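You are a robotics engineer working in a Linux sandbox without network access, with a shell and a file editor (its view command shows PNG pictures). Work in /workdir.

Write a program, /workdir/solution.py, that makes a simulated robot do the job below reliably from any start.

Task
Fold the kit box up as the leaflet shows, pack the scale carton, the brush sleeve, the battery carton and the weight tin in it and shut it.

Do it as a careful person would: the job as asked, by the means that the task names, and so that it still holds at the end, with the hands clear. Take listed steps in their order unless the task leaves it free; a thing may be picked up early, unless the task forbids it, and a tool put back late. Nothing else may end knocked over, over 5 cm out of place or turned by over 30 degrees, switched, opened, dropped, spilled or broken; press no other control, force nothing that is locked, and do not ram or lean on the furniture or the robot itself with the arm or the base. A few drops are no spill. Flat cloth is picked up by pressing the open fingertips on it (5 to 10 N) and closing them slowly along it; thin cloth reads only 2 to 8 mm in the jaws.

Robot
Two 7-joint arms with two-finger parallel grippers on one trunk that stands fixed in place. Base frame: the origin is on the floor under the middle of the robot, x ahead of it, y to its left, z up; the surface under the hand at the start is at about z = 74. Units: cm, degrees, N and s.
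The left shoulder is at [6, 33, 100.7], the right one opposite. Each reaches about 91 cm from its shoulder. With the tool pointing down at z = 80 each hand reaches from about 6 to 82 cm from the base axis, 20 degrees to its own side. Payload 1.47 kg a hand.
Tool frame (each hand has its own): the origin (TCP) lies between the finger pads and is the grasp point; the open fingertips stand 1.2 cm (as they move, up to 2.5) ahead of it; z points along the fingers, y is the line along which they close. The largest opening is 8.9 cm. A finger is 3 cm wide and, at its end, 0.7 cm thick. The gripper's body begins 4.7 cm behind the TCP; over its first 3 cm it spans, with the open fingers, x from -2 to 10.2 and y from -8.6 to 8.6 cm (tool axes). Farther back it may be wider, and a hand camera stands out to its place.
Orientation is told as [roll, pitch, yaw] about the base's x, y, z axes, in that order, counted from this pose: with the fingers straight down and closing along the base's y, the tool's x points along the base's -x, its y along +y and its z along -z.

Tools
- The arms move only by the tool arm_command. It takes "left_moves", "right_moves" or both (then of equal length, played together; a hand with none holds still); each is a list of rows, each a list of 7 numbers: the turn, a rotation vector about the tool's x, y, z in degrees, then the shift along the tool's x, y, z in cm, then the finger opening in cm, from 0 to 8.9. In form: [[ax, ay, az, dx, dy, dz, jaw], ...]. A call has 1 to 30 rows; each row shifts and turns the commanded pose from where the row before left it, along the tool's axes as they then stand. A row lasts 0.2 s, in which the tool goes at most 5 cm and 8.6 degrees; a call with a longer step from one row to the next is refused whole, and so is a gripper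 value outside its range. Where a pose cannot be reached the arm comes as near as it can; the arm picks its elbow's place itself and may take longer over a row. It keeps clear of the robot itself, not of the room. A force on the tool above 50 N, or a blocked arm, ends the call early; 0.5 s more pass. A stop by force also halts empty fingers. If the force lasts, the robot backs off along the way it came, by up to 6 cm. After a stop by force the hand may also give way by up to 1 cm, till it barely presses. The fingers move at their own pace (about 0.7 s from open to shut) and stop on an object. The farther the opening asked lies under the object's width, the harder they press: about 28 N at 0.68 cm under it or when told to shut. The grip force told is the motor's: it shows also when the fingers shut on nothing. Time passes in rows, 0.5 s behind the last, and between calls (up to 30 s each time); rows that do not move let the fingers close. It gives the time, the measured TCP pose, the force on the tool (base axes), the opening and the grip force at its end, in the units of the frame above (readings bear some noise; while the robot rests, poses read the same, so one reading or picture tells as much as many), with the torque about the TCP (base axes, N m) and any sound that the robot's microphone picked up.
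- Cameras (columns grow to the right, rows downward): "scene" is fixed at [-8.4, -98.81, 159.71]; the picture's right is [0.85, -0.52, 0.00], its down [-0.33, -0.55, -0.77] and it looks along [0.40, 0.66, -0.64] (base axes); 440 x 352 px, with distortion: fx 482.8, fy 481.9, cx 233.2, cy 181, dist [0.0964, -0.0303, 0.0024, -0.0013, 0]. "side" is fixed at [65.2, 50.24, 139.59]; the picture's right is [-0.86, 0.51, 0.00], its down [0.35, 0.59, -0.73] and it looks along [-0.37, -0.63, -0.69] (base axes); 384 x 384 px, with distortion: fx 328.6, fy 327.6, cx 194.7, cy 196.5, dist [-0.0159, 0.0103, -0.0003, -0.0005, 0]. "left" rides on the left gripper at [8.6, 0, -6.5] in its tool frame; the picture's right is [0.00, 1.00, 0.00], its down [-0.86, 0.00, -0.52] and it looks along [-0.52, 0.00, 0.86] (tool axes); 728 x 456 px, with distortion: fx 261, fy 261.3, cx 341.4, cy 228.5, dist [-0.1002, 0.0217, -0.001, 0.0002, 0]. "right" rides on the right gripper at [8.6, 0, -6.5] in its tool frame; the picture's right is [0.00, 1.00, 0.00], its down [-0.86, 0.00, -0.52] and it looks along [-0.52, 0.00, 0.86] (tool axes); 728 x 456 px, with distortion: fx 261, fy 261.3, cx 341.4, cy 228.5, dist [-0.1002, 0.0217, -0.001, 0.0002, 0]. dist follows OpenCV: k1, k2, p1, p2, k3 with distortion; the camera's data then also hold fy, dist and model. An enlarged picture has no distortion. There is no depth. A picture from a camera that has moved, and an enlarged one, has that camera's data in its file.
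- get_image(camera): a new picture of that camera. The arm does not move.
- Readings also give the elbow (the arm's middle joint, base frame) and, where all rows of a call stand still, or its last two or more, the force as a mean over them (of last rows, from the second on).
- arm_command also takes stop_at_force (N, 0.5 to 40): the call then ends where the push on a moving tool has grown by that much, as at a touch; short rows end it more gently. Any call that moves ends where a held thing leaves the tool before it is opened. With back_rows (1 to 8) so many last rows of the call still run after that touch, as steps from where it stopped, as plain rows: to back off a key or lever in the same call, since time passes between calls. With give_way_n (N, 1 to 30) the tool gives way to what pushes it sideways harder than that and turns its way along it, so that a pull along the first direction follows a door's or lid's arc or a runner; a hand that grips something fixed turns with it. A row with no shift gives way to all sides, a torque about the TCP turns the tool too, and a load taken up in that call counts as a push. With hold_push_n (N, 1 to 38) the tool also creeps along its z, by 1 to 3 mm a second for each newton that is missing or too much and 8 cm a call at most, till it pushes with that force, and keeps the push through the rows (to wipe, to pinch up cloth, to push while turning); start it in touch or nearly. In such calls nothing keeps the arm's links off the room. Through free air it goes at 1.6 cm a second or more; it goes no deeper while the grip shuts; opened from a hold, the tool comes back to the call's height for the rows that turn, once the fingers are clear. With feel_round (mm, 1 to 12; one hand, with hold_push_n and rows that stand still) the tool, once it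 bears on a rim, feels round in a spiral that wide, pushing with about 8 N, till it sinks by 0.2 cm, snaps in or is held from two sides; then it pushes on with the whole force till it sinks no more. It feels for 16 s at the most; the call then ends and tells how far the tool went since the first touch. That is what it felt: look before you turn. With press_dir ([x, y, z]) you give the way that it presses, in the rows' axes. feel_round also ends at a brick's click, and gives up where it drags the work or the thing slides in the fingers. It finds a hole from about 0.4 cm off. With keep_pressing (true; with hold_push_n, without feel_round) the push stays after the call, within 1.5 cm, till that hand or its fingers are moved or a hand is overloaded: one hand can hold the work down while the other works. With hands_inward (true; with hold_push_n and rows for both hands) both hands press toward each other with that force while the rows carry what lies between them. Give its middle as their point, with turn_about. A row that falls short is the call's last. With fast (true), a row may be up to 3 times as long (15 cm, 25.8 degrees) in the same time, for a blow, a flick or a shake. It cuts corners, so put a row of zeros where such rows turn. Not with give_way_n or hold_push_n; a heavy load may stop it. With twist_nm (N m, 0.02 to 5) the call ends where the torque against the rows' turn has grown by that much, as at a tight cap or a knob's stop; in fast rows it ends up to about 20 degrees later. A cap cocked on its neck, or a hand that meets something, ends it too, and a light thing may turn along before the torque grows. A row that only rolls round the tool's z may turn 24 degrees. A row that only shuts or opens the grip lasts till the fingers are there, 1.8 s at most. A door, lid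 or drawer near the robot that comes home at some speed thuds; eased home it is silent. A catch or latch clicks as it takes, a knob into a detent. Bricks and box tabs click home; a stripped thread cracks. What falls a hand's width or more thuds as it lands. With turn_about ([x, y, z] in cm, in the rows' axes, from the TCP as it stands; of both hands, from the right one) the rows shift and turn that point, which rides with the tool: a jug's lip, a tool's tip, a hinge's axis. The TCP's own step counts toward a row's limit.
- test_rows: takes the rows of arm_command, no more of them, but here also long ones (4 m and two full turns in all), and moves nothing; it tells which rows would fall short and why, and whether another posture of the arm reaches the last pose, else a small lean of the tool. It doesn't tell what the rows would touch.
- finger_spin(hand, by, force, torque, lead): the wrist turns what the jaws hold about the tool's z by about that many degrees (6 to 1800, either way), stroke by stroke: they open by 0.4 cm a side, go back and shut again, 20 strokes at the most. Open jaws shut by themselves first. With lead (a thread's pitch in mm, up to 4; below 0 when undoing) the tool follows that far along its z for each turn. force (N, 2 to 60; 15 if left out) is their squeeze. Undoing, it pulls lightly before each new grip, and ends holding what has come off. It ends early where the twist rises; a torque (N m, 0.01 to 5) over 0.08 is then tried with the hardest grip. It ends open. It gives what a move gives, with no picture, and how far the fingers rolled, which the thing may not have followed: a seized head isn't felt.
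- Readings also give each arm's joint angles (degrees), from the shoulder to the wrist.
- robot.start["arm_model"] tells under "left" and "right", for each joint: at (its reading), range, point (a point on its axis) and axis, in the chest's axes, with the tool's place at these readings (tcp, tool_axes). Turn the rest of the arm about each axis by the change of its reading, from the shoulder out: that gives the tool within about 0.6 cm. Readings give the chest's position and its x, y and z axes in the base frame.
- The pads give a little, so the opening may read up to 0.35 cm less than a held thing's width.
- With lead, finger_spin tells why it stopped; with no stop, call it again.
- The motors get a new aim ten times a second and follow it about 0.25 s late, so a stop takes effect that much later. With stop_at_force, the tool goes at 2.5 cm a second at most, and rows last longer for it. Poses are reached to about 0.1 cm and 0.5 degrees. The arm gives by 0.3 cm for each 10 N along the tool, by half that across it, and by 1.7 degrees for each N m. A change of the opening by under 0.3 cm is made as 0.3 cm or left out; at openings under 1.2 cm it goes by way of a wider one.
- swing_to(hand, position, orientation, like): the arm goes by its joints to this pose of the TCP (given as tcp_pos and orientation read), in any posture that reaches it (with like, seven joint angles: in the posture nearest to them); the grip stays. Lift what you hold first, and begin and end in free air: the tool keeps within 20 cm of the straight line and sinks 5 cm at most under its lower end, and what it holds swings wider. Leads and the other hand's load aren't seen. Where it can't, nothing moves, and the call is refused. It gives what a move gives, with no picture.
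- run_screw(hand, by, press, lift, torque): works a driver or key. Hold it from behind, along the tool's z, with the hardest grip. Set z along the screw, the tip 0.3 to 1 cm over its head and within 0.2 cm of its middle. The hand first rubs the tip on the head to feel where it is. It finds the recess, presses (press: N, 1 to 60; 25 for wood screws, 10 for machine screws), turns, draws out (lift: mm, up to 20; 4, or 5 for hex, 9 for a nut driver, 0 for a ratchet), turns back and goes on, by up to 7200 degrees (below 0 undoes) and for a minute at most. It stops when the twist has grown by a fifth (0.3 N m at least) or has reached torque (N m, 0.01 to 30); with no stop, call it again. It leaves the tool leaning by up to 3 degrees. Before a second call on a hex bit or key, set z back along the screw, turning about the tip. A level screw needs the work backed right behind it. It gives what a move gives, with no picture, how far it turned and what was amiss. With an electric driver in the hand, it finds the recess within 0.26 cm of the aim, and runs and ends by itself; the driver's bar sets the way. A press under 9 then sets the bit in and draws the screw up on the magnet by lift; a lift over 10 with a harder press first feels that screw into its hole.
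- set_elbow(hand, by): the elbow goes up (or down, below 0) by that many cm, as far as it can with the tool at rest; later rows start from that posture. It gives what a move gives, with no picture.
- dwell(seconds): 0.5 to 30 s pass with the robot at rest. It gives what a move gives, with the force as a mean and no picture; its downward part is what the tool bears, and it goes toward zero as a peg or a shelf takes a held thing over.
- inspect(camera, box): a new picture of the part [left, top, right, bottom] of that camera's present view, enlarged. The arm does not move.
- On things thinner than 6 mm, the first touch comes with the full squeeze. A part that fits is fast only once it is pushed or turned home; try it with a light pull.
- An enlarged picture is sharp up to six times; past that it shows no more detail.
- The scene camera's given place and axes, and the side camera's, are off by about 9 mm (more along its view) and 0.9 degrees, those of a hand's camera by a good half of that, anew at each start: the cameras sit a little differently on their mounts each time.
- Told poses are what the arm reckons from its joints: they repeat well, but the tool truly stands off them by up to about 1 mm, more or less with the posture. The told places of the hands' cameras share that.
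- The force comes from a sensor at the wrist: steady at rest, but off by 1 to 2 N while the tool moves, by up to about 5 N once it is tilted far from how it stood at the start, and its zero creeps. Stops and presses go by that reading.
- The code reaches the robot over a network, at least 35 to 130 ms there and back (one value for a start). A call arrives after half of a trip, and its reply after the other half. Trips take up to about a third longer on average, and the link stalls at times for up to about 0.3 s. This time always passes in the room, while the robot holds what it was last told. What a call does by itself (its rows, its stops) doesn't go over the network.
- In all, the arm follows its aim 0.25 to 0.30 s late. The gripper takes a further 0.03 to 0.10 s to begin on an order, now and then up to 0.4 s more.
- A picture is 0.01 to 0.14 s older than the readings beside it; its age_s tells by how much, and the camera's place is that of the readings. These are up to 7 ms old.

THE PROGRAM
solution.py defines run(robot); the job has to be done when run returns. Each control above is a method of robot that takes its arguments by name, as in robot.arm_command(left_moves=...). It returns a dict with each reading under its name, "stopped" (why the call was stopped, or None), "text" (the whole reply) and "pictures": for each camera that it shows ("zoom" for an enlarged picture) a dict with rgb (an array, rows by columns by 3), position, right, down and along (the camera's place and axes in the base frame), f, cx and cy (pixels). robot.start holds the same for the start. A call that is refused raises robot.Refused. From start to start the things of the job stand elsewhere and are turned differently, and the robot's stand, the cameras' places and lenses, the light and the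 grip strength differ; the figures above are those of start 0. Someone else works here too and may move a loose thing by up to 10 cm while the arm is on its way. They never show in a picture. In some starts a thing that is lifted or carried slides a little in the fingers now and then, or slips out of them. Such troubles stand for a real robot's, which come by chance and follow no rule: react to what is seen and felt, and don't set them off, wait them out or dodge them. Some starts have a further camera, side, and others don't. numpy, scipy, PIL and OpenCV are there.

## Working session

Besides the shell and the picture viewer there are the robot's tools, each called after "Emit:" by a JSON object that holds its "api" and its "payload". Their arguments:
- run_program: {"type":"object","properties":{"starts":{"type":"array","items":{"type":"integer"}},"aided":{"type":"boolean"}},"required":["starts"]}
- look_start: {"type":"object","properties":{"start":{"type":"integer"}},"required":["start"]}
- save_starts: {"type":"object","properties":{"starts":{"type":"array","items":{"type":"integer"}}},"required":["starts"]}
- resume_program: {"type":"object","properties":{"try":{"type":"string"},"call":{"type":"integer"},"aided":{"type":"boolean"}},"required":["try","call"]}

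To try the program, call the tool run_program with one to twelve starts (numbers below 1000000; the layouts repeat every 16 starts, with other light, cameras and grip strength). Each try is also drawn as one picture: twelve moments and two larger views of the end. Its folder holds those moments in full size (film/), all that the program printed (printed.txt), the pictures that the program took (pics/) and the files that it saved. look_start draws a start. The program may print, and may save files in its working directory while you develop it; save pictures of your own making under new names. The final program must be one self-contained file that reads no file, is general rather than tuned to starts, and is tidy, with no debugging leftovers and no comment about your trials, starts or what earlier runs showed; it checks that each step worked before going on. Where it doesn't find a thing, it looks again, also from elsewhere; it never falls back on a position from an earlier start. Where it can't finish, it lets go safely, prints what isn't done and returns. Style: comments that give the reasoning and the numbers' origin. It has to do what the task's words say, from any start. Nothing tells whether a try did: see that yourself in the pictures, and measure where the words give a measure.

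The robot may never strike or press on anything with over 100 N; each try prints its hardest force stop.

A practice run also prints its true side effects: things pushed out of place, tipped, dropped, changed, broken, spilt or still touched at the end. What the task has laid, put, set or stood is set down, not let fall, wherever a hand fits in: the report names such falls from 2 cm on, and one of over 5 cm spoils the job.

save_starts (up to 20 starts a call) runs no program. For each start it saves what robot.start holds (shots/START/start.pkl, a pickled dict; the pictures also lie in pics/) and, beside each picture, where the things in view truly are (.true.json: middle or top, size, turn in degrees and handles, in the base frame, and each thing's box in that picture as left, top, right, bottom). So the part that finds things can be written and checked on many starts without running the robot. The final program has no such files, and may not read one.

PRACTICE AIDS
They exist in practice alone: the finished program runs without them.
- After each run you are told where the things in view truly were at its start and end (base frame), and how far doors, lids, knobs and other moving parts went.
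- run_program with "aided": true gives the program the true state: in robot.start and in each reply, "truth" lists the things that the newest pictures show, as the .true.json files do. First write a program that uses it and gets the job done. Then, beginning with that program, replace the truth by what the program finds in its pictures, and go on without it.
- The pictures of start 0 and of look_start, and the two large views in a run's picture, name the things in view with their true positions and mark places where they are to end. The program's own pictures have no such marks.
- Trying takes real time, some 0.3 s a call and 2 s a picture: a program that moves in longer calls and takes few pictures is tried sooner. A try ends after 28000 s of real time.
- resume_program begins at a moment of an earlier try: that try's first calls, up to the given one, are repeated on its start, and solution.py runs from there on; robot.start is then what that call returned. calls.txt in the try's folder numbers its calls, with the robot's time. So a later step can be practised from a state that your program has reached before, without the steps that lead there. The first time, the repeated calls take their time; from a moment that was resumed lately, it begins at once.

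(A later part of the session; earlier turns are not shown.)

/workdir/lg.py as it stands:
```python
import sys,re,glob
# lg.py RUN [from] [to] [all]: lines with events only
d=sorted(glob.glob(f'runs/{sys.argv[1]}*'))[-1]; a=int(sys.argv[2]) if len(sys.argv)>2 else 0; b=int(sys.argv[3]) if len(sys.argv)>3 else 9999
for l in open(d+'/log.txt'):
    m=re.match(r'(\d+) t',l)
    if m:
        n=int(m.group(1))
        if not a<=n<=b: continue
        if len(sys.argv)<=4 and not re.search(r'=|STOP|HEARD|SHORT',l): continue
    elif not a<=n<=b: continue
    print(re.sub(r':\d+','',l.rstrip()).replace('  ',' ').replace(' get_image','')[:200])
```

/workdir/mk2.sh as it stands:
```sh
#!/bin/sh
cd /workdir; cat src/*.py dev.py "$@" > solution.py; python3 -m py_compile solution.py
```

Emit:
{"api": "resume_program", "payload": {"try": "068_start204", "call": 433, "aided": true}}

```text
start 204: the program ran to its end; ended at 877 s after 14 calls; force stops 0; side effects: kit roll is still touched; kit lid is still touched; picture: runs/073_start204/film.png
truly, at the start (base frame, cm): kit box middle [46.6, -11.2, 74.1], turned -169.0 degrees; scale carton middle [57.7, 24.3, 75.9], turned -90.0 degrees; kit box inside top [46.6, -11.3, 74.3], turned -169.0 degrees; brush sleeve middle [49.7, 24.3, 75.7], turned -90.0 degrees; battery carton middle [43.7, 25.2, 75.7], turned -90.0 degrees; weight tin middle [37.3, 23.2, 75.8], turned -90.0 degrees; kit box back wall middle [48.5, -21.3, 74.1], turned to -0.0 degrees (shut 90.0, open 0.0); kit box right side middle [34.5, -13.5, 74.1], turned to 0.0 degrees (shut 90.0, open 0.0); goods board middle [47.7, 24.3, 74.4], turned -90.0 degrees; kit box front wall middle [44.6, -1.0, 74.1], turned to -0.0 degrees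 (shut 90.0, open 0.0); kit box right back ear middle [36.4, -23.5, 74.1], turned to 0.0 degrees (shut 90.0, open 0.0); kit box left side middle [58.7, -8.8, 74.1], turned to 0.0 degrees (shut 90.0, open 0.0); kit box wall top middle [44.1, 1.9, 74.1], turned to -0.0 degrees (shut 90.0, open 0.0); kit box right front ear middle [32.6, -3.4, 74.1], turned to -0.0 degrees (shut 90.0, open 0.0); kit box left back ear middle [60.6, -18.9, 74.1], turned to 0.0 degrees (shut 90.0, open 0.0); kit box inner wall middle [43.5, 4.8, 74.1], turned to -0.0 degrees (shut 90.0, open 0.0)
truly, at the end (base frame, cm): kit box middle [44.0, 4.0, 74.2], turned -177.0 degrees; scale carton middle [57.7, 24.3, 75.9], turned -90.0 degrees; kit box inside top [44.0, 3.9, 74.4], turned -177.0 degrees; brush sleeve middle [49.7, 24.3, 75.7], turned -90.0 degrees; battery carton middle [43.7, 25.2, 75.7], turned -90.0 degrees; weight tin middle [37.3, 23.2, 75.8], turned -90.0 degrees; kit box wall top middle [43.7, 11.4, 79.4], turned to 91.9 degrees (shut 90.0, open 0.0); kit box lid flap middle [44.7, -8.9, 93.9], turned to 68.7 degrees (shut 90.0, open 0.0); kit box front wall middle [43.6, 11.7, 76.8], turned to 89.5 degrees (shut 90.0, open 0.0); kit box inner wall middle [43.7, 11.0, 76.8], turned to 87.4 degrees (shut 90.0, open 0.0); kit box lid middle [44.6, -8.5, 85.7], turned to 12.4 degrees (shut 90.0, open 0.0); kit box right lid wing middle [35.3, -7.1, 86.7], turned to 89.3 degrees (shut 90.0, open 0.0); kit box left side middle [53.7, 4.5, 76.9], turned to 89.5 degrees (shut 90.0, open 0.0); goods board middle [47.7, 24.3, 74.4], turned -90.0 degrees; kit box left lid wing middle [53.8, -6.2, 86.7], turned to 89.3 degrees (shut 90.0, open 0.0); kit box right side middle [34.4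, 3.6, 76.9], turned to 89.6 degrees (shut 90.0, open 0.0)
truly, parts that move: kit box back wall turns from 90 (shut) to 0 (open) degrees: -0 at the start, -0 to -0 on the way, -0 at the end; kit box right side turns from 90 (shut) to 0 (open) degrees: 0 at the start, 0 to 89.6 on the way, 89.6 at the end; kit box front wall turns from 90 (shut) to 0 (open) degrees: -0 at the start, -0 to 89.5 on the way, 89.5 at the end; kit box right back ear turns from 90 (shut) to 0 (open) degrees: 0 at the start, 0 to 0 on the way, 0 at the end; kit box left side turns from 90 (shut) to 0 (open) degrees: 0 at the start, 0 to 89.6 on the way, 89.5 at the end; kit box wall top turns from 90 (shut) to 0 (open) degrees: -0 at the start, -0 to 91.9 on the way, 91.9 at the end; kit box right front ear turns from 90 (shut) to 0 (open) degrees: -0 at the start, -0 to 89.6 on the way, 89.6 at the end; kit box left back ear turns from 90 (shut) to 0 (open) degrees: 0 at the start, 0 to 0 on the way, 0 at the end
```

```bash
cd /workdir; cut -c1-160 runs/073_start204/log.txt
```

```text
1 t862   R(41.7 -27.6 86.0) F(0 1 0) w0.0 J[-22 -2 10 144 46 60 -46] fw=90 wt=92 iw=87 flap=70 nside=90 nwing=89 nfe=90 fside=90 box=44,4,3 scale=57.7,24.3,75.9
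2 t862   R(41.6 -27.6 86.1) F(0 1 0) w0.0 J[-22 -3 10 144 46 60 -45]
3 t864   R(41.7 -27.7 77.1) F(-0 1 -0) w0.0 J[-21 13 11 144 53 48 -56]
4 t866   R(41.6 -24.2 77.1) F(0 0 0) w0.0 J[-18 12 14 145 57 45 -55] flap=77 fwing=89
    12.0 left 3.2,8.4,7.9 -1.4,-0.3,20.3
5 t868   R(41.6 -23.7 79.0) F(-0 1 0) w0.0 J[-18 8 14 146 56 47 -52] flap=74
    18.0 left 3.2,8.4,7.9 -1.2,-0.6,20.3
6 t869   R(41.6 -23.0 80.9) F(-0 -1 0) w0.0 J[-16 3 15 147 53 46 -45] lid=1 flap=72
    24.0 left 3.2,8.4,7.9 -0.9,-0.7,19.8
7 t870   R(41.5 -22.2 82.8) F(-2 -2 1) w0.0 J[-13 -3 17 148 47 44 -35] lid=4
    30.0 left 3.2,8.4,7.9 -1.0,-0.6,19.9
8 t871   R(41.5 -21.2 84.7) F(-1 -3 2) w0.0 J[-12 -7 20 148 40 44 -24] lid=6
    36.0 left 3.2,8.4,7.9 -1.1,-0.7,19.8
9 t872   R(41.5 -20.2 86.3) F(-1 -3 2) w0.0 J[-11 -10 23 147 32 44 -14] lid=8
    42.0 left 3.2,8.4,7.9 -1.2,-0.6,19.7
10 t873   R(41.4 -18.9 87.8) F(-2 -3 2) w0.0 J[-14 -13 30 145 26 46 -4] lid=10 flap=71
    48.0 left 3.2,8.4,7.9 -1.2,0.2,20.7
11 t874   R(41.4 -17.4 89.2) F(-1 -2 2) w0.0 J[-14 -14 35 142 18 48 6] lid=12
    54.0 left 3.2,8.4,7.9 -0.9,-0.6,19.9
12 t875   R(41.3 -15.8 90.6) F(-1 -3 3) w0.0 J[-14 -13 39 138 11 52 15] lid=14 flap=70
    60.0 left 3.2,8.4,7.9 -1.1,-0.5,20.1
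13 t876   R(41.3 -14.0 91.4) F(-0 -1 0) w0.0 J[-14 -13 40 136 12 54 16] lid=13 flap=69
    66.0 left 3.2,8.4,7.9 -1.2,-0.2,20.2
14 t876   R(41.2 -12.3 92.2) F(-1 -1 0) w0.0 J[-12 -12 40 135 14 54 17] lid=12 box=44,4,3/1
    72.0 left 3.2,8.4,7.9 -1.5,0.5,20.0
```

```bash
cd /workdir
./mk2.sh
```

```text
(no output)
```

Emit:
{"api": "run_program", "payload": {"starts": [206,205,207,208]}}

```text
start 206: the program ran to its end; ended at 603 s after 294 calls; force stops 0; side effects: none; picture: runs/074_start206/film.png
truly, at the start (base frame, cm): kit box middle [38.4, -25.4, 74.1], turned 172.0 degrees; scale carton middle [40.5, 9.7, 75.9], turned 77.0 degrees; kit box inside top [38.4, -25.6, 74.3], turned 172.0 degrees; brush sleeve middle [48.3, 7.9, 75.7], turned 77.0 degrees; battery carton middle [53.9, 5.5, 75.7], turned 77.0 degrees; weight tin middle [60.6, 6.0, 75.8], turned 77.0 degrees; goods board middle [50.2, 7.4, 74.4], turned 77.0 degrees; kit box front wall middle [39.8, -15.2, 74.1], turned to -0.0 degrees (shut 90.0, open 0.0); kit box inner wall middle [40.6, -9.3, 74.1], turned to -0.0 degrees (shut 90.0, open 0.0); kit box wall top middle [40.2, -12.2, 74.1], turned to -0.0 degrees (shut 90.0, open 0.0); kit box left side middle [50.7, -27.0, 74.1], turned to 0.0 degrees (shut 90.0, open 0.0); kit box back wall middle [37.1, -35.6, 74.1], turned to -0.0 degrees (shut 90.0, open 0.0); kit box right side middle [26.2, -23.8, 74.1], turned to -0.0 degrees (shut 90.0, open 0.0); kit box left front ear middle [52.0, -16.9, 74.1], turned to -0.0 degrees (shut 90.0, open 0.0); kit box right front ear middle [27.6, -13.6, 74.1], turned to -0.0 degrees (shut 90.0, open 0.0); kit box left back ear middle [49.3, -37.2, 74.1], turned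 to 0.0 degrees (shut 90.0, open 0.0)
truly, at the end (base frame, cm): kit box middle [45.0, -24.5, 74.1], turned -180.0 degrees; scale carton middle [40.5, 9.7, 75.9], turned 77.0 degrees; kit box inside top [45.0, -24.7, 74.3], turned -180.0 degrees; brush sleeve middle [48.3, 7.9, 75.7], turned 77.0 degrees; battery carton middle [53.9, 5.5, 75.7], turned 77.0 degrees; weight tin middle [60.6, 6.0, 75.8], turned 77.0 degrees; kit box right back ear middle [38.2, -32.0, 77.0], turned to 86.6 degrees (shut 90.0, open 0.0); kit box right side middle [35.2, -24.6, 76.8], turned to 86.7 degrees (shut 90.0, open 0.0); kit box inner wall middle [45.0, -15.9, 80.0], turned to 72.2 degrees (shut 90.0, open 0.0); kit box right front ear middle [38.1, -17.0, 77.0], turned to 84.6 degrees (shut 90.0, open 0.0); kit box wall top middle [45.0, -13.5, 78.6], turned to 33.8 degrees (shut 90.0, open 0.0); kit box left back ear middle [52.1, -32.0, 77.1], turned to 86.1 degrees (shut 90.0, open 0.0); kit box back wall middle [45.1, -34.8, 74.1], turned to -0.0 degrees (shut 90.0, open 0.0); kit box front wall middle [45.0, -15.2, 76.2], turned to 51.1 degrees (shut 90.0, open 0.0); kit box left side middle [55.0, -24.5, 76.8], turned to 83.8 degrees (shut 90.0, open 0.0); kit box left front ear middle [52.0, -16.8, 77.1], turned to 82.3 degrees (shut 90.0, open 0.0)
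truly, parts that move: kit box front wall turns from 90 (shut) to 0 (open) degrees: -0 at the start, -0 to 90.5 on the way, 51.1 at the end; kit box inner wall turns from 90 (shut) to 0 (open) degrees: -0 at the start, -2.1 to 122.3 on the way, 72.2 at the end; kit box wall top turns from 90 (shut) to 0 (open) degrees: -0 at the start, -0 to 59.6 on the way, 33.8 at the end; kit box left side turns from 90 (shut) to 0 (open) degrees: 0 at the start, 0 to 140 on the way, 83.8 at the end; kit box back wall turns from 90 (shut) to 0 (open) degrees: -0 at the start, -0.1 to 0.5 on the way, -0 at the end; kit box right side turns from 90 (shut) to 0 (open) degrees: -0 at the start, -0 to 144.8 on the way, 86.7 at the end; kit box left front ear turns from 90 (shut) to 0 (open) degrees: -0 at the start, -11.2 to 136.9 on the way, 82.3 at the end; kit box right front ear turns from 90 (shut) to 0 (open) degrees: -0 at the start, -24 to 138.5 on the way, 84.6 at the end
Trying again: right hand out of reach, approached as far as the arm can
Trying again: right hand out of reach, approached as far as the arm can
Stopped because right hand out of reach, approached as far as the arm can. Not done: fold the tray; fold the lid; pack the scale carton; pack the brush sleeve; pack the battery carton; pack the weight tin; shut the lid

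start 205: the program ran to its end; ended at 1159 s after 606 calls; force stops 0; side effects: none; picture: runs/074_start205/film.png
truly, at the start (base frame, cm): kit box middle [46.0, -13.6, 74.1], turned 177.0 degrees; scale carton middle [60.3, 19.7, 75.9], turned -85.0 degrees; kit box inside top [46.0, -13.8, 74.3], turned 177.0 degrees; brush sleeve middle [52.3, 19.0, 75.7], turned -85.0 degrees; battery carton middle [46.2, 19.4, 75.7], turned -85.0 degrees; weight tin middle [39.9, 16.8, 75.8], turned -85.0 degrees; kit box front wall middle [46.6, -3.3, 74.1], turned to -0.0 degrees (shut 90.0, open 0.0); kit box right side middle [33.7, -12.9, 74.1], turned to 0.0 degrees (shut 90.0, open 0.0); kit box back wall middle [45.4, -23.9, 74.1], turned to -0.0 degrees (shut 90.0, open 0.0); kit box wall top middle [46.8, -0.3, 74.1], turned to -0.0 degrees (shut 90.0, open 0.0); kit box left side middle [58.3, -14.3, 74.1], turned to 0.0 degrees (shut 90.0, open 0.0); kit box right front ear middle [34.3, -2.7, 74.1], turned to -0.0 degrees (shut 90.0, open 0.0); kit box right back ear middle [33.1, -23.1, 74.1], turned to 0.0 degrees (shut 90.0, open 0.0); goods board middle [50.3, 18.8, 74.4], turned -85.0 degrees; kit box inner wall middle [46.9, 2.6, 74.1], turned to 0.0 degrees (shut 90.0, open 0.0); kit box left front ear middle [58.9, -4.1, 74.1], turned to -0.0 degrees (shut 90.0, open 0.0)
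truly, at the end (base frame, cm): kit box middle [45.9, -2.3, 74.1], turned 180.0 degrees; scale carton middle [42.1, -2.6, 75.3], turned -91.0 degrees; kit box inside top [45.9, -2.5, 74.3], turned 180.0 degrees; brush sleeve middle [47.8, -2.7, 75.1], turned -90.0 degrees; battery carton middle [51.7, -5.7, 75.1], turned 180.0 degrees; weight tin middle [51.7, -0.7, 75.2], turned -176.0 degrees; kit box right back ear middle [39.1, -9.6, 76.8], turned to 89.5 degrees (shut 90.0, open 0.0); goods board middle [50.3, 18.8, 74.4], turned -85.0 degrees; kit box back wall middle [45.8, -10.1, 76.8], turned to 87.6 degrees (shut 90.0, open 0.0); kit box wall top middle [45.9, 5.0, 79.4], turned to 91.0 degrees (shut 90.0, open 0.0); kit box right front ear middle [39.2, 5.1, 76.8], turned to 89.6 degrees (shut 90.0, open 0.0); kit box left back ear middle [52.6, -9.7, 76.8], turned to 89.5 degrees (shut 90.0, open 0.0); kit box lid middle [45.9, -3.0, 79.4], turned to 92.9 degrees (shut 90.0, open 0.0); kit box front wall middle [45.9, 5.4, 76.8], turned to 89.5 degrees (shut 90.0, open 0.0); kit box inner wall middle [45.9, 4.6, 76.8], turned to 88.2 degrees (shut 90.0, open 0.0); kit box lid flap middle [45.9, 4.2, 77.1], turned to 86.8 degrees (shut 90.0, open 0.0)
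truly, parts that move: kit box front wall turns from 90 (shut) to 0 (open) degrees: -0 at the start, -0 to 90.5 on the way, 89.5 at the end; kit box right side turns from 90 (shut) to 0 (open) degrees: 0 at the start, 0 to 145.3 on the way, 89.5 at the end; kit box back wall turns from 90 (shut) to 0 (open) degrees: -0 at the start, -0.9 to 89.6 on the way, 87.6 at the end; kit box wall top turns from 90 (shut) to 0 (open) degrees: -0 at the start, -0 to 92.7 on the way, 91 at the end; kit box left side turns from 90 (shut) to 0 (open) degrees: 0 at the start, 0 to 140.8 on the way, 89.4 at the end; kit box right front ear turns from 90 (shut) to 0 (open) degrees: -0 at the start, -25.3 to 141.1 on the way, 89.6 at the end; kit box right back ear turns from 90 (shut) to 0 (open) degrees: 0 at the start, -25.3 to 145.6 on the way, 89.5 at the end; kit box inner wall turns from 90 (shut) to 0 (open) degrees: 0 at the start, -1.8 to 122.6 on the way, 88.2 at the end
The box is folded, packed and shut.

start 207: the program ran to its end; ended at 1222 s after 619 calls; force stops 0; side effects: none; picture: runs/074_start207/film.png
truly, at the start (base frame, cm): kit box middle [43.2, -17.9, 74.1], turned 166.0 degrees; scale carton middle [55.5, 19.9, 75.9], turned -89.0 degrees; kit box inside top [43.2, -18.1, 74.3], turned 166.0 degrees; brush sleeve middle [47.5, 19.8, 75.7], turned -89.0 degrees; battery carton middle [41.5, 20.7, 75.7], turned -89.0 degrees; weight tin middle [35.0, 18.7, 75.8], turned -89.0 degrees; kit box front wall middle [45.7, -7.9, 74.1], turned to -0.0 degrees (shut 90.0, open 0.0); kit box wall top middle [46.4, -4.9, 74.1], turned to -0.0 degrees (shut 90.0, open 0.0); kit box inner wall middle [47.1, -2.1, 74.1], turned to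 -0.0 degrees (shut 90.0, open 0.0); kit box left front ear middle [57.6, -10.8, 74.1], turned to -0.0 degrees (shut 90.0, open 0.0); kit box right front ear middle [33.7, -5.0, 74.1], turned to -0.0 degrees (shut 90.0, open 0.0); kit box left side middle [55.2, -20.8, 74.1], turned to 0.0 degrees (shut 90.0, open 0.0); kit box right side middle [31.2, -15.0, 74.1], turned to 0.0 degrees (shut 90.0, open 0.0); kit box back wall middle [40.8, -27.9, 74.1], turned to -0.0 degrees (shut 90.0, open 0.0); kit box left back ear middle [52.7, -30.8, 74.1], turned to 0.0 degrees (shut 90.0, open 0.0); goods board middle [45.5, 19.8, 74.4], turned -89.0 degrees
truly, at the end (base frame, cm): kit box middle [42.5, -0.1, 74.1], turned 180.0 degrees; scale carton middle [38.8, -0.3, 75.3], turned -90.0 degrees; kit box inside top [42.5, -0.3, 74.3], turned 180.0 degrees; brush sleeve middle [44.6, -0.3, 75.1], turned -90.0 degrees; battery carton middle [48.4, -3.5, 75.1], turned 180.0 degrees; weight tin middle [48.4, 1.6, 75.2], turned -179.0 degrees; goods board middle [45.5, 19.8, 74.4], turned -89.0 degrees; kit box wall top middle [42.6, 7.3, 79.4], turned to 91.6 degrees (shut 90.0, open 0.0); kit box back wall middle [42.5, -7.9, 76.8], turned to 87.6 degrees (shut 90.0, open 0.0); kit box right back ear middle [35.7, -7.4, 76.8], turned to 89.5 degrees (shut 90.0, open 0.0); kit box right front ear middle [35.8, 7.3, 76.8], turned to 89.6 degrees (shut 90.0, open 0.0); kit box front wall middle [42.6, 7.6, 76.8], turned to 89.5 degrees (shut 90.0, open 0.0); kit box inner wall middle [42.6, 6.9, 76.8], turned to 87.7 degrees (shut 90.0, open 0.0); kit box lid flap middle [42.5, 6.4, 77.2], turned to 87.1 degrees (shut 90.0, open 0.0); kit box left back ear middle [49.2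, -7.5, 76.8], turned to 89.5 degrees (shut 90.0, open 0.0); kit box left front ear middle [49.3, 7.2, 76.8], turned to 89.6 degrees (shut 90.0, open 0.0)
truly, parts that move: kit box front wall turns from 90 (shut) to 0 (open) degrees: -0 at the start, -0 to 90.6 on the way, 89.5 at the end; kit box wall top turns from 90 (shut) to 0 (open) degrees: -0 at the start, -0 to 93.2 on the way, 91.6 at the end; kit box inner wall turns from 90 (shut) to 0 (open) degrees: -0 at the start, -4.2 to 122.7 on the way, 87.7 at the end; kit box left front ear turns from 90 (shut) to 0 (open) degrees: -0 at the start, -12.7 to 141 on the way, 89.6 at the end; kit box right front ear turns from 90 (shut) to 0 (open) degrees: -0 at the start, -24.9 to 140.9 on the way, 89.6 at the end; kit box left side turns from 90 (shut) to 0 (open) degrees: 0 at the start, 0 to 140.7 on the way, 89.5 at the end; kit box right side turns from 90 (shut) to 0 (open) degrees: 0 at the start, 0 to 145.1 on the way, 89.5 at the end; kit box back wall turns from 90 (shut) to 0 (open) degrees: -0 at the start, -0.9 to 89.6 on the way, 87.6 at the end
The box is folded, packed and shut.

start 208: the program ran to its end; ended at 1207 s after 651 calls; force stops 0; side effects: none; picture: runs/074_start208/film.png
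truly, at the start (base frame, cm): kit box middle [37.5, -12.6, 74.1], turned -176.0 degrees; scale carton middle [52.7, 16.9, 75.9], turned -87.0 degrees; kit box inside top [37.5, -12.8, 74.3], turned -176.0 degrees; brush sleeve middle [44.7, 16.5, 75.7], turned -87.0 degrees; battery carton middle [38.6, 17.2, 75.7], turned -87.0 degrees; weight tin middle [32.2, 14.9, 75.8], turned -87.0 degrees; kit box left side middle [49.8, -11.8, 74.1], turned to 0.0 degrees (shut 90.0, open 0.0); kit box left back ear middle [50.5, -22.0, 74.1], turned to 0.0 degrees (shut 90.0, open 0.0); kit box back wall middle [38.2, -22.9, 74.1], turned to -0.0 degrees (shut 90.0, open 0.0); kit box left front ear middle [49.0, -1.5, 74.1], turned to -0.0 degrees (shut 90.0, open 0.0); kit box front wall middle [36.7, -2.3, 74.1], turned to -0.0 degrees (shut 90.0, open 0.0); kit box wall top middle [36.5, 0.7, 74.1], turned to -0.0 degrees (shut 90.0, open 0.0); kit box inner wall middle [36.3, 3.6, 74.1], turned to -0.0 degrees (shut 90.0, open 0.0); kit box right side middle [25.2, -13.5, 74.1], turned to 0.0 degrees (shut 90.0, open 0.0); leaflet middle [71.8, -10.2, 87.3], turned -88.0 degrees; kit box left lid wing middle [50.1, -32.2, 74.1], turned to 0.0 degrees (shut 90.0, open 0.0)
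truly, at the end (base frame, cm): kit box middle [41.2, -3.8, 74.1], turned -179.0 degrees; scale carton middle [37.5, -4.1, 75.3], turned -89.0 degrees; kit box inside top [41.2, -3.9, 74.3], turned -179.0 degrees; brush sleeve middle [43.2, -3.9, 75.1], turned -89.0 degrees; battery carton middle [47.1, -6.9, 75.1], turned -180.0 degrees; weight tin middle [47.1, -1.9, 75.2], turned -173.0 degrees; goods board middle [42.7, 16.4, 74.4], turned -87.0 degrees; kit box back wall middle [41.4, -11.5, 76.8], turned to 87.6 degrees (shut 90.0, open 0.0); kit box right back ear middle [34.6, -11.2, 76.8], turned to 89.5 degrees (shut 90.0, open 0.0); kit box left back ear middle [48.1, -11.0, 76.8], turned to 89.5 degrees (shut 90.0, open 0.0); kit box lid middle [41.3, -4.5, 79.4], turned to 92.7 degrees (shut 90.0, open 0.0); kit box wall top middle [41.1, 3.6, 79.4], turned to 91.0 degrees (shut 90.0, open 0.0); kit box right lid wing middle [32.0, -4.3, 77.4], turned to 89.4 degrees (shut 90.0, open 0.0); kit box front wall middle [41.1, 3.9, 76.8], turned to 89.5 degrees (shut 90.0, open 0.0); kit box right front ear middle [34.4, 3.5, 76.8], turned to 89.6 degrees (shut 90.0, open 0.0); kit box right side middle [31.6, -3.9, 76.8], turned to 89.5 degrees (shut 90.0, open 0.0)
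truly, parts that move: kit box left side turns from 90 (shut) to 0 (open) degrees: 0 at the start, 0 to 141 on the way, 89.5 at the end; kit box left back ear turns from 90 (shut) to 0 (open) degrees: 0 at the start, -13.1 to 145.9 on the way, 89.5 at the end; kit box back wall turns from 90 (shut) to 0 (open) degrees: -0 at the start, -1.2 to 90 on the way, 87.6 at the end; kit box left front ear turns from 90 (shut) to 0 (open) degrees: -0 at the start, -13.2 to 139.4 on the way, 89.6 at the end; kit box front wall turns from 90 (shut) to 0 (open) degrees: -0 at the start, -0 to 90.5 on the way, 89.5 at the end; kit box wall top turns from 90 (shut) to 0 (open) degrees: -0 at the start, -0 to 92.7 on the way, 91 at the end; kit box inner wall turns from 90 (shut) to 0 (open) degrees: -0 at the start, -1.2 to 121.3 on the way, 88.2 at the end; kit box right side turns from 90 (shut) to 0 (open) degrees: 0 at the start, 0 to 145.2 on the way, 89.5 at the end
Trying again: the tabs do not click into their slots
Trying again: the battery carton is not in the hand
The box is folded, packed and shut.
```

```bash
cd /workdir
python3 lg.py 074_start206 255 300 all | cut -c1-200; grep -n "J\[" runs/074_start206/log.txt | tail -45 | cut -c1-170
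```

```text
255 t530 crease_inner_wall L(-1.8 8.5 13.8) F(1 -0 0) w4.0 J[95 52 -51 77 11 72 47]
256 t532 look L(0.0 12.0 18.0) F(1 -0 0) w4.0 J[85 35 -47 88 27 69 33]
257 t533 look L(0.0 12.0 18.0) F(0 -0 0) w4.0 J[85 35 -47 88 27 69 33]
258 t533 view
 see 258 0.22 at 44.6,-24.6,-1.5
259 t536 roll_front_wall L(4.4 16.1 15.7) F(0 -0 1) w8.88 J[56 29 -32 104 74 68 -21]
260 t537 roll_front_wall L(4.5 16.3 15.6) F(1 -0 1) w8.88 J[56 29 -32 104 74 68 -21]
261 t540 roll_front_wall L(3.3 9.5 5.6) F(0 0 0) w8.88 J[56 44 -25 98 84 61 -26]
262 t544 roll_front_wall L(3.4 5.8 7.2) F(1 5 1) w8.88 J[60 45 -26 90 77 58 -14]
263 t548 roll_front_wall L(3.6 6.6 6.6) F(1 -1 8) w4.0 J[67 51 -34 79 57 64 10]
264 t552 roll_front_wall L(3.6 6.3 6.5) F(2 -8 14) w3.05 J[66 61 -38 58 44 79 28]
265 t554 roll_front_wall L(3.6 6.5 6.5) F(2 -8 16) w2.35 J[66 63 -38 55 42 81 29]
266 t559 roll_front_wall dwell L(3.6 7.1 5.7) F(1 -3 7) w1.15 J[66 63 -38 56 42 81 29] R(-0.1 -6.3 2.4) F(2 -4 34) w0.0 J[2 19 -18 137 60 57 -64]
267 t560 let_go R(-0.8 -6.0 2.4) F(2 -2 3) w0.0 J[3 18 -18 138 59 57 -63]
268 t561 let_go R(-0.9 -5.9 4.3) F(1 -1 1) w0.0 J[3 15 -19 139 57 58 -60]
269 t563 let_go R(-0.8 -5.9 15.3) F(1 -1 1) w0.0 J[3 -3 -20 138 43 66 -42]
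270 t567 press_tabs_home R(-5.9 -4.0 16.0) F(-2 2 1) w0.0 J[-5 -46 31 179 34 12 83]
271 t568 press_tabs_home R(-6.0 -4.0 16.0) F(-2 2 1) w0.0 J[-4 -46 29 179 35 12 83]
272 t572 press_tabs_home R(-6.4 7.2 8.6) F(-2 2 1) w0.0 J[-36 -29 63 170 -46 -10 171]
273 t573 press_tabs_home R(-6.4 7.2 8.1) F(-3 1 5) w0.0 J[-40 -30 68 170 -45 -12 171] SHORT row 3 (row 3: the arm would meet the robot's body; short by 0.0 cm and 0.0 degrees)
 PRINT Trying again: right hand out of reach, approached as far as the arm can
274 t574 attempt R(-8.1 7.2 10.4) F(-2 2 1) w0.0 J[-12 -29 43 173 -41 -1 165]
275 t575 attempt R(-8.2 7.2 22.0) F(-1 2 1) w0.0 J[24 -46 12 167 -22 31 142]
276 t577 press_tabs_home R(-6.0 -4.0 16.0) F(-2 2 1) w0.0 J[7 -44 -4 179 -31 11 125]
277 t578 press_tabs_home R(-6.0 -4.0 16.0) F(-2 2 1) w0.0 J[8 -44 -4 179 -31 12 124]
278 t580 press_tabs_home R(-6.4 7.2 8.5) F(-2 2 1) w0.0 J[-37 -29 64 169 -52 -10 176]
279 t582 press_tabs_home R(-6.4 7.2 8.2) F(-2 2 2) w0.0 J[-40 -30 67 169 -51 -12 176] SHORT row 2 (row 2: the arm would meet the robot's body; short by 0.0 cm and 0.0 degrees)
 PRINT Trying again: right hand out of reach, approached as far as the arm can
280 t582 attempt R(-8.1 7.1 10.5) F(-1 2 1) w0.0 J[-10 -29 39 172 -48 1 170]
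281 t584 attempt R(-8.2 7.1 22.0) F(-2 2 1) w0.0 J[26 -46 10 167 -25 32 144]
282 t585 press_tabs_home R(-6.0 -4.0 16.0) F(-2 2 1) w0.0 J[10 -44 -8 178 -38 12 128]
283 t586 press_tabs_home R(-6.0 -4.0 16.0) F(-2 2 1) w0.0 J[10 -44 -8 178 -38 13 128]
284 t589 press_tabs_home R(-6.2 7.2 8.5) F(-1 2 1) w0.0 J[-37 -29 64 169 -49 -10 174]
285 t590 press_tabs_home R(-6.2 7.2 8.1) F(-3 1 5) w0.0 J[-41 -30 68 169 -48 -12 174] SHORT row 2 (row 2: the arm would meet the robot's body; short by 0.0 cm and 0.0 degrees)
 PRINT Stopped because right hand out of reach, approached as far as the arm can. Not done: fold the tray; fold the lid; pack the scale carton; pack the brush sleeve; pack the battery carton; pack the
286 t591 stand_clear L(3.5 7.2 5.4) F(-1 -2 2) w2.97 J[66 63 -38 56 42 81 30]
287 t592 stand_clear L(4.2 7.5 8.1) F(1 -0 1) w2.91 J[64 62 -38 53 41 84 31]
288 t594 stand_clear L(4.0 7.4 20.8) F(0 -0 0) w2.91 J[53 63 -31 24 36 105 40] SHORT row 4 (row 4: the arm is stretched; short by 1.2 cm and 0.0 degrees)
289 t595 stand_clear L(-4.8 7.2 31.9) F(1 -1 0) w8.85 J[64 42 -29 43 28 106 45]
290 t598 stand_clear swing_to
291 t599 stand_clear L(-8.0 52.4 27.9) F(1 -1 0) w8.85 J[3 -31 5 136 3 74 6]
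292 t600 stand_clear R(-8.0 7.2 10.5) F(-1 2 1) w0.0 J[-11 -29 42 173 -44 -0 168]
293 t601 stand_clear R(-8.1 7.2 21.9) F(-2 2 1) w0.0 J[25 -46 11 167 -24 31 143]
294 t603 stand_clear R(-6.5 -3.6 28.0) F(-2 2 1) w0.0 J[22 -61 -8 165 -25 44 121]
285:248 t504 crease_inner_wall:1110  L(0.1 14.6 9.0) F(-1 3 0) w0.28 J[64 22 -18 122 87 24 -27]
286:249 t510 crease_inner_wall:1114  L(-0.3 9.9 4.2) F(-4 1 4) w0.28 J[87 77 -49 51 3 88 47]
287:250 t518 crease_inner_wall:1116 dwell L(-0.1 9.9 4.1) F(-3 2 3) w0.31 J[87 77 -49 52 3 88 47] R(-0.0 -6.3 2.4) F(1 -2 35) w0.0 J[2 19 -18 137 60 57 -64]
288:251 t522 crease_inner_wall:1118  L(-0.2 7.7 9.0) F(-3 1 1) w0.28 J[84 74 -48 43 4 94 47]
289:252 t525 crease_inner_wall:1120 dwell L(-0.1 7.7 8.9) F(-2 1 1) w0.31 J[84 74 -48 43 4 93 46] R(-0.0 -6.3 2.4) F(1 -2 35) w0.0 J[2 19 -18 137 60 57 -64]
290:253 t527 crease_inner_wall:1121  L(0.1 10.5 8.5) F(1 -1 1) w0.31 J[95 54 -51 84 12 62 46]
291:254 t528 crease_inner_wall:1122  L(-0.0 10.6 8.6) F(0 -0 1) w4.0 J[94 54 -50 83 13 64 46]
292:255 t530 crease_inner_wall:1123  L(-1.8 8.5 13.8) F(1 -0 0) w4.0 J[95 52 -51 77 11 72 47]
293:256 t532 look:797  L(0.0 12.0 18.0) F(1 -0 0) w4.0 J[85 35 -47 88 27 69 33]
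294:257 t533 look:797  L(0.0 12.0 18.0) F(0 -0 0) w4.0 J[85 35 -47 88 27 69 33]
297:259 t536 roll_front_wall:1156  L(4.4 16.1 15.7) F(0 -0 1) w8.88 J[56 29 -32 104 74 68 -21]
298:260 t537 roll_front_wall:1156  L(4.5 16.3 15.6) F(1 -0 1) w8.88 J[56 29 -32 104 74 68 -21]
299:261 t540 roll_front_wall:1157  L(3.3 9.5 5.6) F(0 0 0) w8.88 J[56 44 -25 98 84 61 -26]
300:262 t544 roll_front_wall:1158  L(3.4 5.8 7.2) F(1 5 1) w8.88 J[60 45 -26 90 77 58 -14]
301:263 t548 roll_front_wall:1159  L(3.6 6.6 6.6) F(1 -1 8) w4.0 J[67 51 -34 79 57 64 10]
302:264 t552 roll_front_wall:1162  L(3.6 6.3 6.5) F(2 -8 14) w3.05 J[66 61 -38 58 44 79 28]
303:265 t554 roll_front_wall:1162  L(3.6 6.5 6.5) F(2 -8 16) w2.35 J[66 63 -38 55 42 81 29]
304:266 t559 roll_front_wall:1167 dwell L(3.6 7.1 5.7) F(1 -3 7) w1.15 J[66 63 -38 56 42 81 29] R(-0.1 -6.3 2.4) F(2 -4 34) w0.0 J[2 19 -18 137 60 57 -64]
305:267 t560 let_go:903  R(-0.8 -6.0 2.4) F(2 -2 3) w0.0 J[3 18 -18 138 59 57 -63]
306:268 t561 let_go:904  R(-0.9 -5.9 4.3) F(1 -1 1) w0.0 J[3 15 -19 139 57 58 -60]
307:269 t563 let_go:905  R(-0.8 -5.9 15.3) F(1 -1 1) w0.0 J[3 -3 -20 138 43 66 -42]
308:270 t567 press_tabs_home:1179  R(-5.9 -4.0 16.0) F(-2 2 1) w0.0 J[-5 -46 31 179 34 12 83]
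309:271 t568 press_tabs_home:1179  R(-6.0 -4.0 16.0) F(-2 2 1) w0.0 J[-4 -46 29 179 35 12 83]
310:272 t572 press_tabs_home:1180  R(-6.4 7.2 8.6) F(-2 2 1) w0.0 J[-36 -29 63 170 -46 -10 171]
311:273 t573 press_tabs_home:1183  R(-6.4 7.2 8.1) F(-3 1 5) w0.0 J[-40 -30 68 170 -45 -12 171] SHORT row 3 (row 3: the arm would meet the robot's body; short by 0.0 cm a
313:274 t574 attempt:876  R(-8.1 7.2 10.4) F(-2 2 1) w0.0 J[-12 -29 43 173 -41 -1 165]
314:275 t575 attempt:876  R(-8.2 7.2 22.0) F(-1 2 1) w0.0 J[24 -46 12 167 -22 31 142]
315:276 t577 press_tabs_home:1179  R(-6.0 -4.0 16.0) F(-2 2 1) w0.0 J[7 -44 -4 179 -31 11 125]
316:277 t578 press_tabs_home:1179  R(-6.0 -4.0 16.0) F(-2 2 1) w0.0 J[8 -44 -4 179 -31 12 124]
317:278 t580 press_tabs_home:1180  R(-6.4 7.2 8.5) F(-2 2 1) w0.0 J[-37 -29 64 169 -52 -10 176]
318:279 t582 press_tabs_home:1183  R(-6.4 7.2 8.2) F(-2 2 2) w0.0 J[-40 -30 67 169 -51 -12 176] SHORT row 2 (row 2: the arm would meet the robot's body; short by 0.0 cm a
320:280 t582 attempt:876  R(-8.1 7.1 10.5) F(-1 2 1) w0.0 J[-10 -29 39 172 -48 1 170]
321:281 t584 attempt:876  R(-8.2 7.1 22.0) F(-2 2 1) w0.0 J[26 -46 10 167 -25 32 144]
322:282 t585 press_tabs_home:1179  R(-6.0 -4.0 16.0) F(-2 2 1) w0.0 J[10 -44 -8 178 -38 12 128]
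323:283 t586 press_tabs_home:1179  R(-6.0 -4.0 16.0) F(-2 2 1) w0.0 J[10 -44 -8 178 -38 13 128]
324:284 t589 press_tabs_home:1180  R(-6.2 7.2 8.5) F(-1 2 1) w0.0 J[-37 -29 64 169 -49 -10 174]
325:285 t590 press_tabs_home:1183  R(-6.2 7.2 8.1) F(-3 1 5) w0.0 J[-41 -30 68 169 -48 -12 174] SHORT row 2 (row 2: the arm would meet the robot's body; short by 0.0 cm a
327:286 t591 stand_clear:1488  L(3.5 7.2 5.4) F(-1 -2 2) w2.97 J[66 63 -38 56 42 81 30]
328:287 t592 stand_clear:1488  L(4.2 7.5 8.1) F(1 -0 1) w2.91 J[64 62 -38 53 41 84 31]
329:288 t594 stand_clear:1488  L(4.0 7.4 20.8) F(0 -0 0) w2.91 J[53 63 -31 24 36 105 40] SHORT row 4 (row 4: the arm is stretched; short by 1.2 cm and 0.0 degrees)
330:289 t595 stand_clear:1488  L(-4.8 7.2 31.9) F(1 -1 0) w8.85 J[64 42 -29 43 28 106 45]
332:291 t599 stand_clear:1489  L(-8.0 52.4 27.9) F(1 -1 0) w8.85 J[3 -31 5 136 3 74 6]
333:292 t600 stand_clear:1488  R(-8.0 7.2 10.5) F(-1 2 1) w0.0 J[-11 -29 42 173 -44 -0 168]
334:293 t601 stand_clear:1488  R(-8.1 7.2 21.9) F(-2 2 1) w0.0 J[25 -46 11 167 -24 31 143]
335:294 t603 stand_clear:1489  R(-6.5 -3.6 28.0) F(-2 2 1) w0.0 J[22 -61 -8 165 -25 44 121]
```

```bash
cd /workdir; grep -n "press_tabs\|PRINT\|HEARD" runs/074_start208/log.txt | cut -c1-190; for s in 205 207; do grep "press_tabs" runs/074_start$s/log.txt | cut -c1-150; echo; done
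```

```text
304:267 t552 press_tabs_home:1179  R(-6.0 -4.1 15.9) F(-0 0 -0) w0.0 J[9 -46 37 176 14 15 118]
305:268 t553 press_tabs_home:1179  R(-6.0 -3.9 16.1) F(0 -0 -0) w0.0 J[9 -46 37 176 14 16 118]
306:269 t556 press_tabs_home:1180  R(-6.4 7.4 8.7) F(-0 -0 0) w0.0 J[-24 -30 84 164 1 2 150]
307:270 t557 press_tabs_home:1183  R(-6.4 7.4 8.0) F(-2 -1 9) w0.0 J[-28 -31 87 164 1 -0 152]
308:271 t559 press_tabs_home:1183  R(-6.4 7.4 8.0) F(-4 -4 19) w0.0 J[-28 -31 88 164 1 -0 152]
309:272 t560 press_tabs_home:1183  R(-6.4 7.5 8.0) F(-5 -5 25) w0.0 J[-28 -31 88 163 1 -0 152]
310:273 t562 press_tabs_home:1183  R(-6.4 7.5 8.0) F(-6 -6 31) w0.0 J[-28 -31 88 163 2 -1 152]
311:274 t564 press_tabs_home:1183  R(-6.3 7.5 7.9) F(-6 -6 34) w0.0 J[-28 -31 88 163 2 -1 152]
312:275 t565 press_tabs_home:1183  R(-6.3 7.5 7.9) F(-7 -6 37) w0.0 J[-29 -31 89 163 2 -1 152]
313:276 t567 press_tabs_home:1183  R(-6.3 7.6 7.9) F(-8 -7 40) w0.0 J[-29 -31 89 163 2 -1 152]
314:277 t568 press_tabs_home:1183  R(-6.3 7.6 7.9) F(-7 -6 37) w0.0 J[-29 -31 89 163 2 -1 152]
315:278 t569 press_tabs_home:1186  R(-6.4 7.3 8.6) F(-0 0 -0) w0.0 J[-25 -30 84 164 2 1 150]
316:279 t570 press_tabs_home:1187  R(-10.5 7.3 12.7) F(0 -0 -0) w0.0 J[4 -38 64 167 8 15 147]
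317:280 t573 press_tabs_home:1188  R(-8.1 -30.0 22.2) F(0 -0 -1) w0.0 J[-6 -34 -14 148 -8 66 74]
318:281 t574 press_tabs_home:1188  R(-8.0 -29.9 22.0) F(-0 0 -0) w0.0 J[-6 -34 -14 148 -8 66 75]
319:  PRINT Trying again: the tabs do not click into their slots
322:284 t578 press_tabs_home:1179  R(-6.0 -4.0 16.0) F(-0 0 -0) w0.0 J[10 -46 34 177 8 15 122]
323:285 t578 press_tabs_home:1179  R(-6.0 -3.9 16.0) F(-0 0 -1) w0.0 J[10 -46 34 177 8 15 122]
324:286 t581 press_tabs_home:1180  R(-6.4 7.2 8.6) F(0 -0 -0) w0.0 J[-25 -30 84 164 -0 1 151]
325:287 t582 press_tabs_home:1183  R(-6.4 7.3 7.9) F(-3 -3 10) w0.0 J[-28 -30 87 164 -0 -1 152]
326:288 t584 press_tabs_home:1183  R(-6.4 7.4 7.9) F(-4 -4 19) w0.0 J[-28 -30 88 164 -0 -0 153]
327:289 t586 press_tabs_home:1183  R(-6.4 7.4 7.9) F(-5 -5 23) w0.0 J[-28 -31 88 164 -0 -0 153]
328:290 t587 press_tabs_home:1183  R(-6.4 7.4 7.9) F(-5 -6 29) w0.0 J[-28 -31 88 164 -0 -1 153]
329:291 t589 press_tabs_home:1183  R(-6.3 7.4 7.9) F(-6 -6 32) w0.0 J[-29 -31 88 163 -0 -1 153]
330:292 t590 press_tabs_home:1183  R(-6.3 7.5 7.8) F(-7 -7 38) w0.0 J[-29 -31 88 163 -0 -1 153]
331:293 t592 press_tabs_home:1183  R(-6.3 7.5 7.8) F(-7 -7 37) w0.0 J[-29 -31 88 163 -0 -1 153]
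332:294 t593 press_tabs_home:1183  R(-6.3 7.5 7.8) F(-6 -8 38) w0.0 J[-29 -31 89 163 0 -1 153] HEARD click, click
333:295 t594 press_tabs_home:1186  R(-6.4 7.2 8.6) F(0 0 -0) w0.0 J[-24 -30 84 164 0 1 151]
334:296 t595 press_tabs_home:1187  R(-10.4 7.3 12.6) F(0 -0 -0) w0.0 J[4 -37 63 167 7 15 148]
335:297 t598 press_tabs_home:1188  R(-8.1 -30.0 21.9) F(-0 1 -0) w0.0 J[-5 -34 -15 148 -9 66 75]
336:298 t599 press_tabs_home:1188  R(-7.9 -29.9 22.0) F(-0 0 -0) w0.0 J[-5 -34 -14 148 -9 66 75]
638:  PRINT Trying again: the battery carton is not in the hand
751:  PRINT The box is folded, packed and shut.
263 t547 press_tabs_home:1179  R(-6.0 -4.0 16.0) F(0 -1 0) w0.0 J[-16 -42 63 165 50 15 92]
264 t548 press_tabs_home:1179  R(-6.0 -4.0 16.0) F(0 -1 1) w0.0 J[-16 -42 63 165 49 16 92]
265 t550 press_tabs_home:1180  R(-6.4 7.3 8.7) F(0 -1 1) w0.0 J[-42 -38 104 152 50 6 109]
266 t552 press_tabs_home:1183  R(-6.4 7.2 8.0) F(-3 -3 9) w0.0 J[-45 -37 106 152 51 4 109]
267 t553 press_tabs_home:1183  R(-6.4 7.3 8.0) F(-6 -5 19) w0.0 J[-45 -37 107 152 51 3 109]
268 t555 press_tabs_home:1183  R(-6.4 7.3 7.8) F(-5 -4 23) w0.0 J[-46 -36 108 152 51 2 109]
269 t556 press_tabs_home:1183  R(-6.4 7.3 7.8) F(-7 -5 28) w0.0 J[-46 -36 108 152 52 2 109] HEARD click, click
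270 t557 press_tabs_home:1186  R(-6.4 7.3 8.8) F(-0 -1 1) w0.0 J[-42 -38 103 152 51 6 109]
271 t558 press_tabs_home:1187  R(-10.4 7.3 12.8) F(0 -1 0) w0.0 J[-20 -47 85 156 49 19 114]
272 t561 press_tabs_home:1188  R(-8.0 -30.1 22.0) F(1 -0 -0) w0.0 J[-39 -28 20 143 10 64 64]
273 t562 press_tabs_home:1188  R(-7.9 -29.9 22.0) F(1 -0 -0) w0.0 J[-39 -28 20 143 10 64 64]

277 t589 press_tabs_home:1179  R(-5.9 -4.0 16.0) F(0 1 -0) w0.0 J[-8 -47 62 167 44 19 103]
278 t590 press_tabs_home:1179  R(-6.0 -4.0 16.0) F(0 1 -0) w0.0 J[-8 -47 63 167 44 19 104]
279 t593 press_tabs_home:1180  R(-6.4 7.2 8.6) F(0 1 -0) w0.0 J[-35 -41 102 152 46 9 120]
280 t594 press_tabs_home:1183  R(-6.4 7.3 8.0) F(-3 -1 10) w0.0 J[-36 -41 104 152 46 8 120]
281 t596 press_tabs_home:1183  R(-6.4 7.3 8.0) F(-5 -3 19) w0.0 J[-37 -41 104 152 46 8 120]
282 t598 press_tabs_home:1183  R(-6.3 7.3 7.8) F(-7 -3 23) w0.0 J[-37 -41 105 152 46 7 120] HEARD click, click
283 t598 press_tabs_home:1186  R(-6.4 7.2 8.8) F(-0 1 -0) w0.0 J[-34 -42 101 152 46 10 120]
284 t600 press_tabs_home:1187  R(-10.3 7.2 12.9) F(-0 1 -0) w0.0 J[-15 -50 85 155 44 23 124]
285 t602 press_tabs_home:1188  R(-8.0 -30.1 22.0) F(-0 1 0) w0.0 J[-30 -35 13 149 8 66 68]
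286 t603 press_tabs_home:1188  R(-7.9 -30.0 22.1) F(-0 1 -0) w0.0 J[-30 -35 13 148 8 66 68]
```

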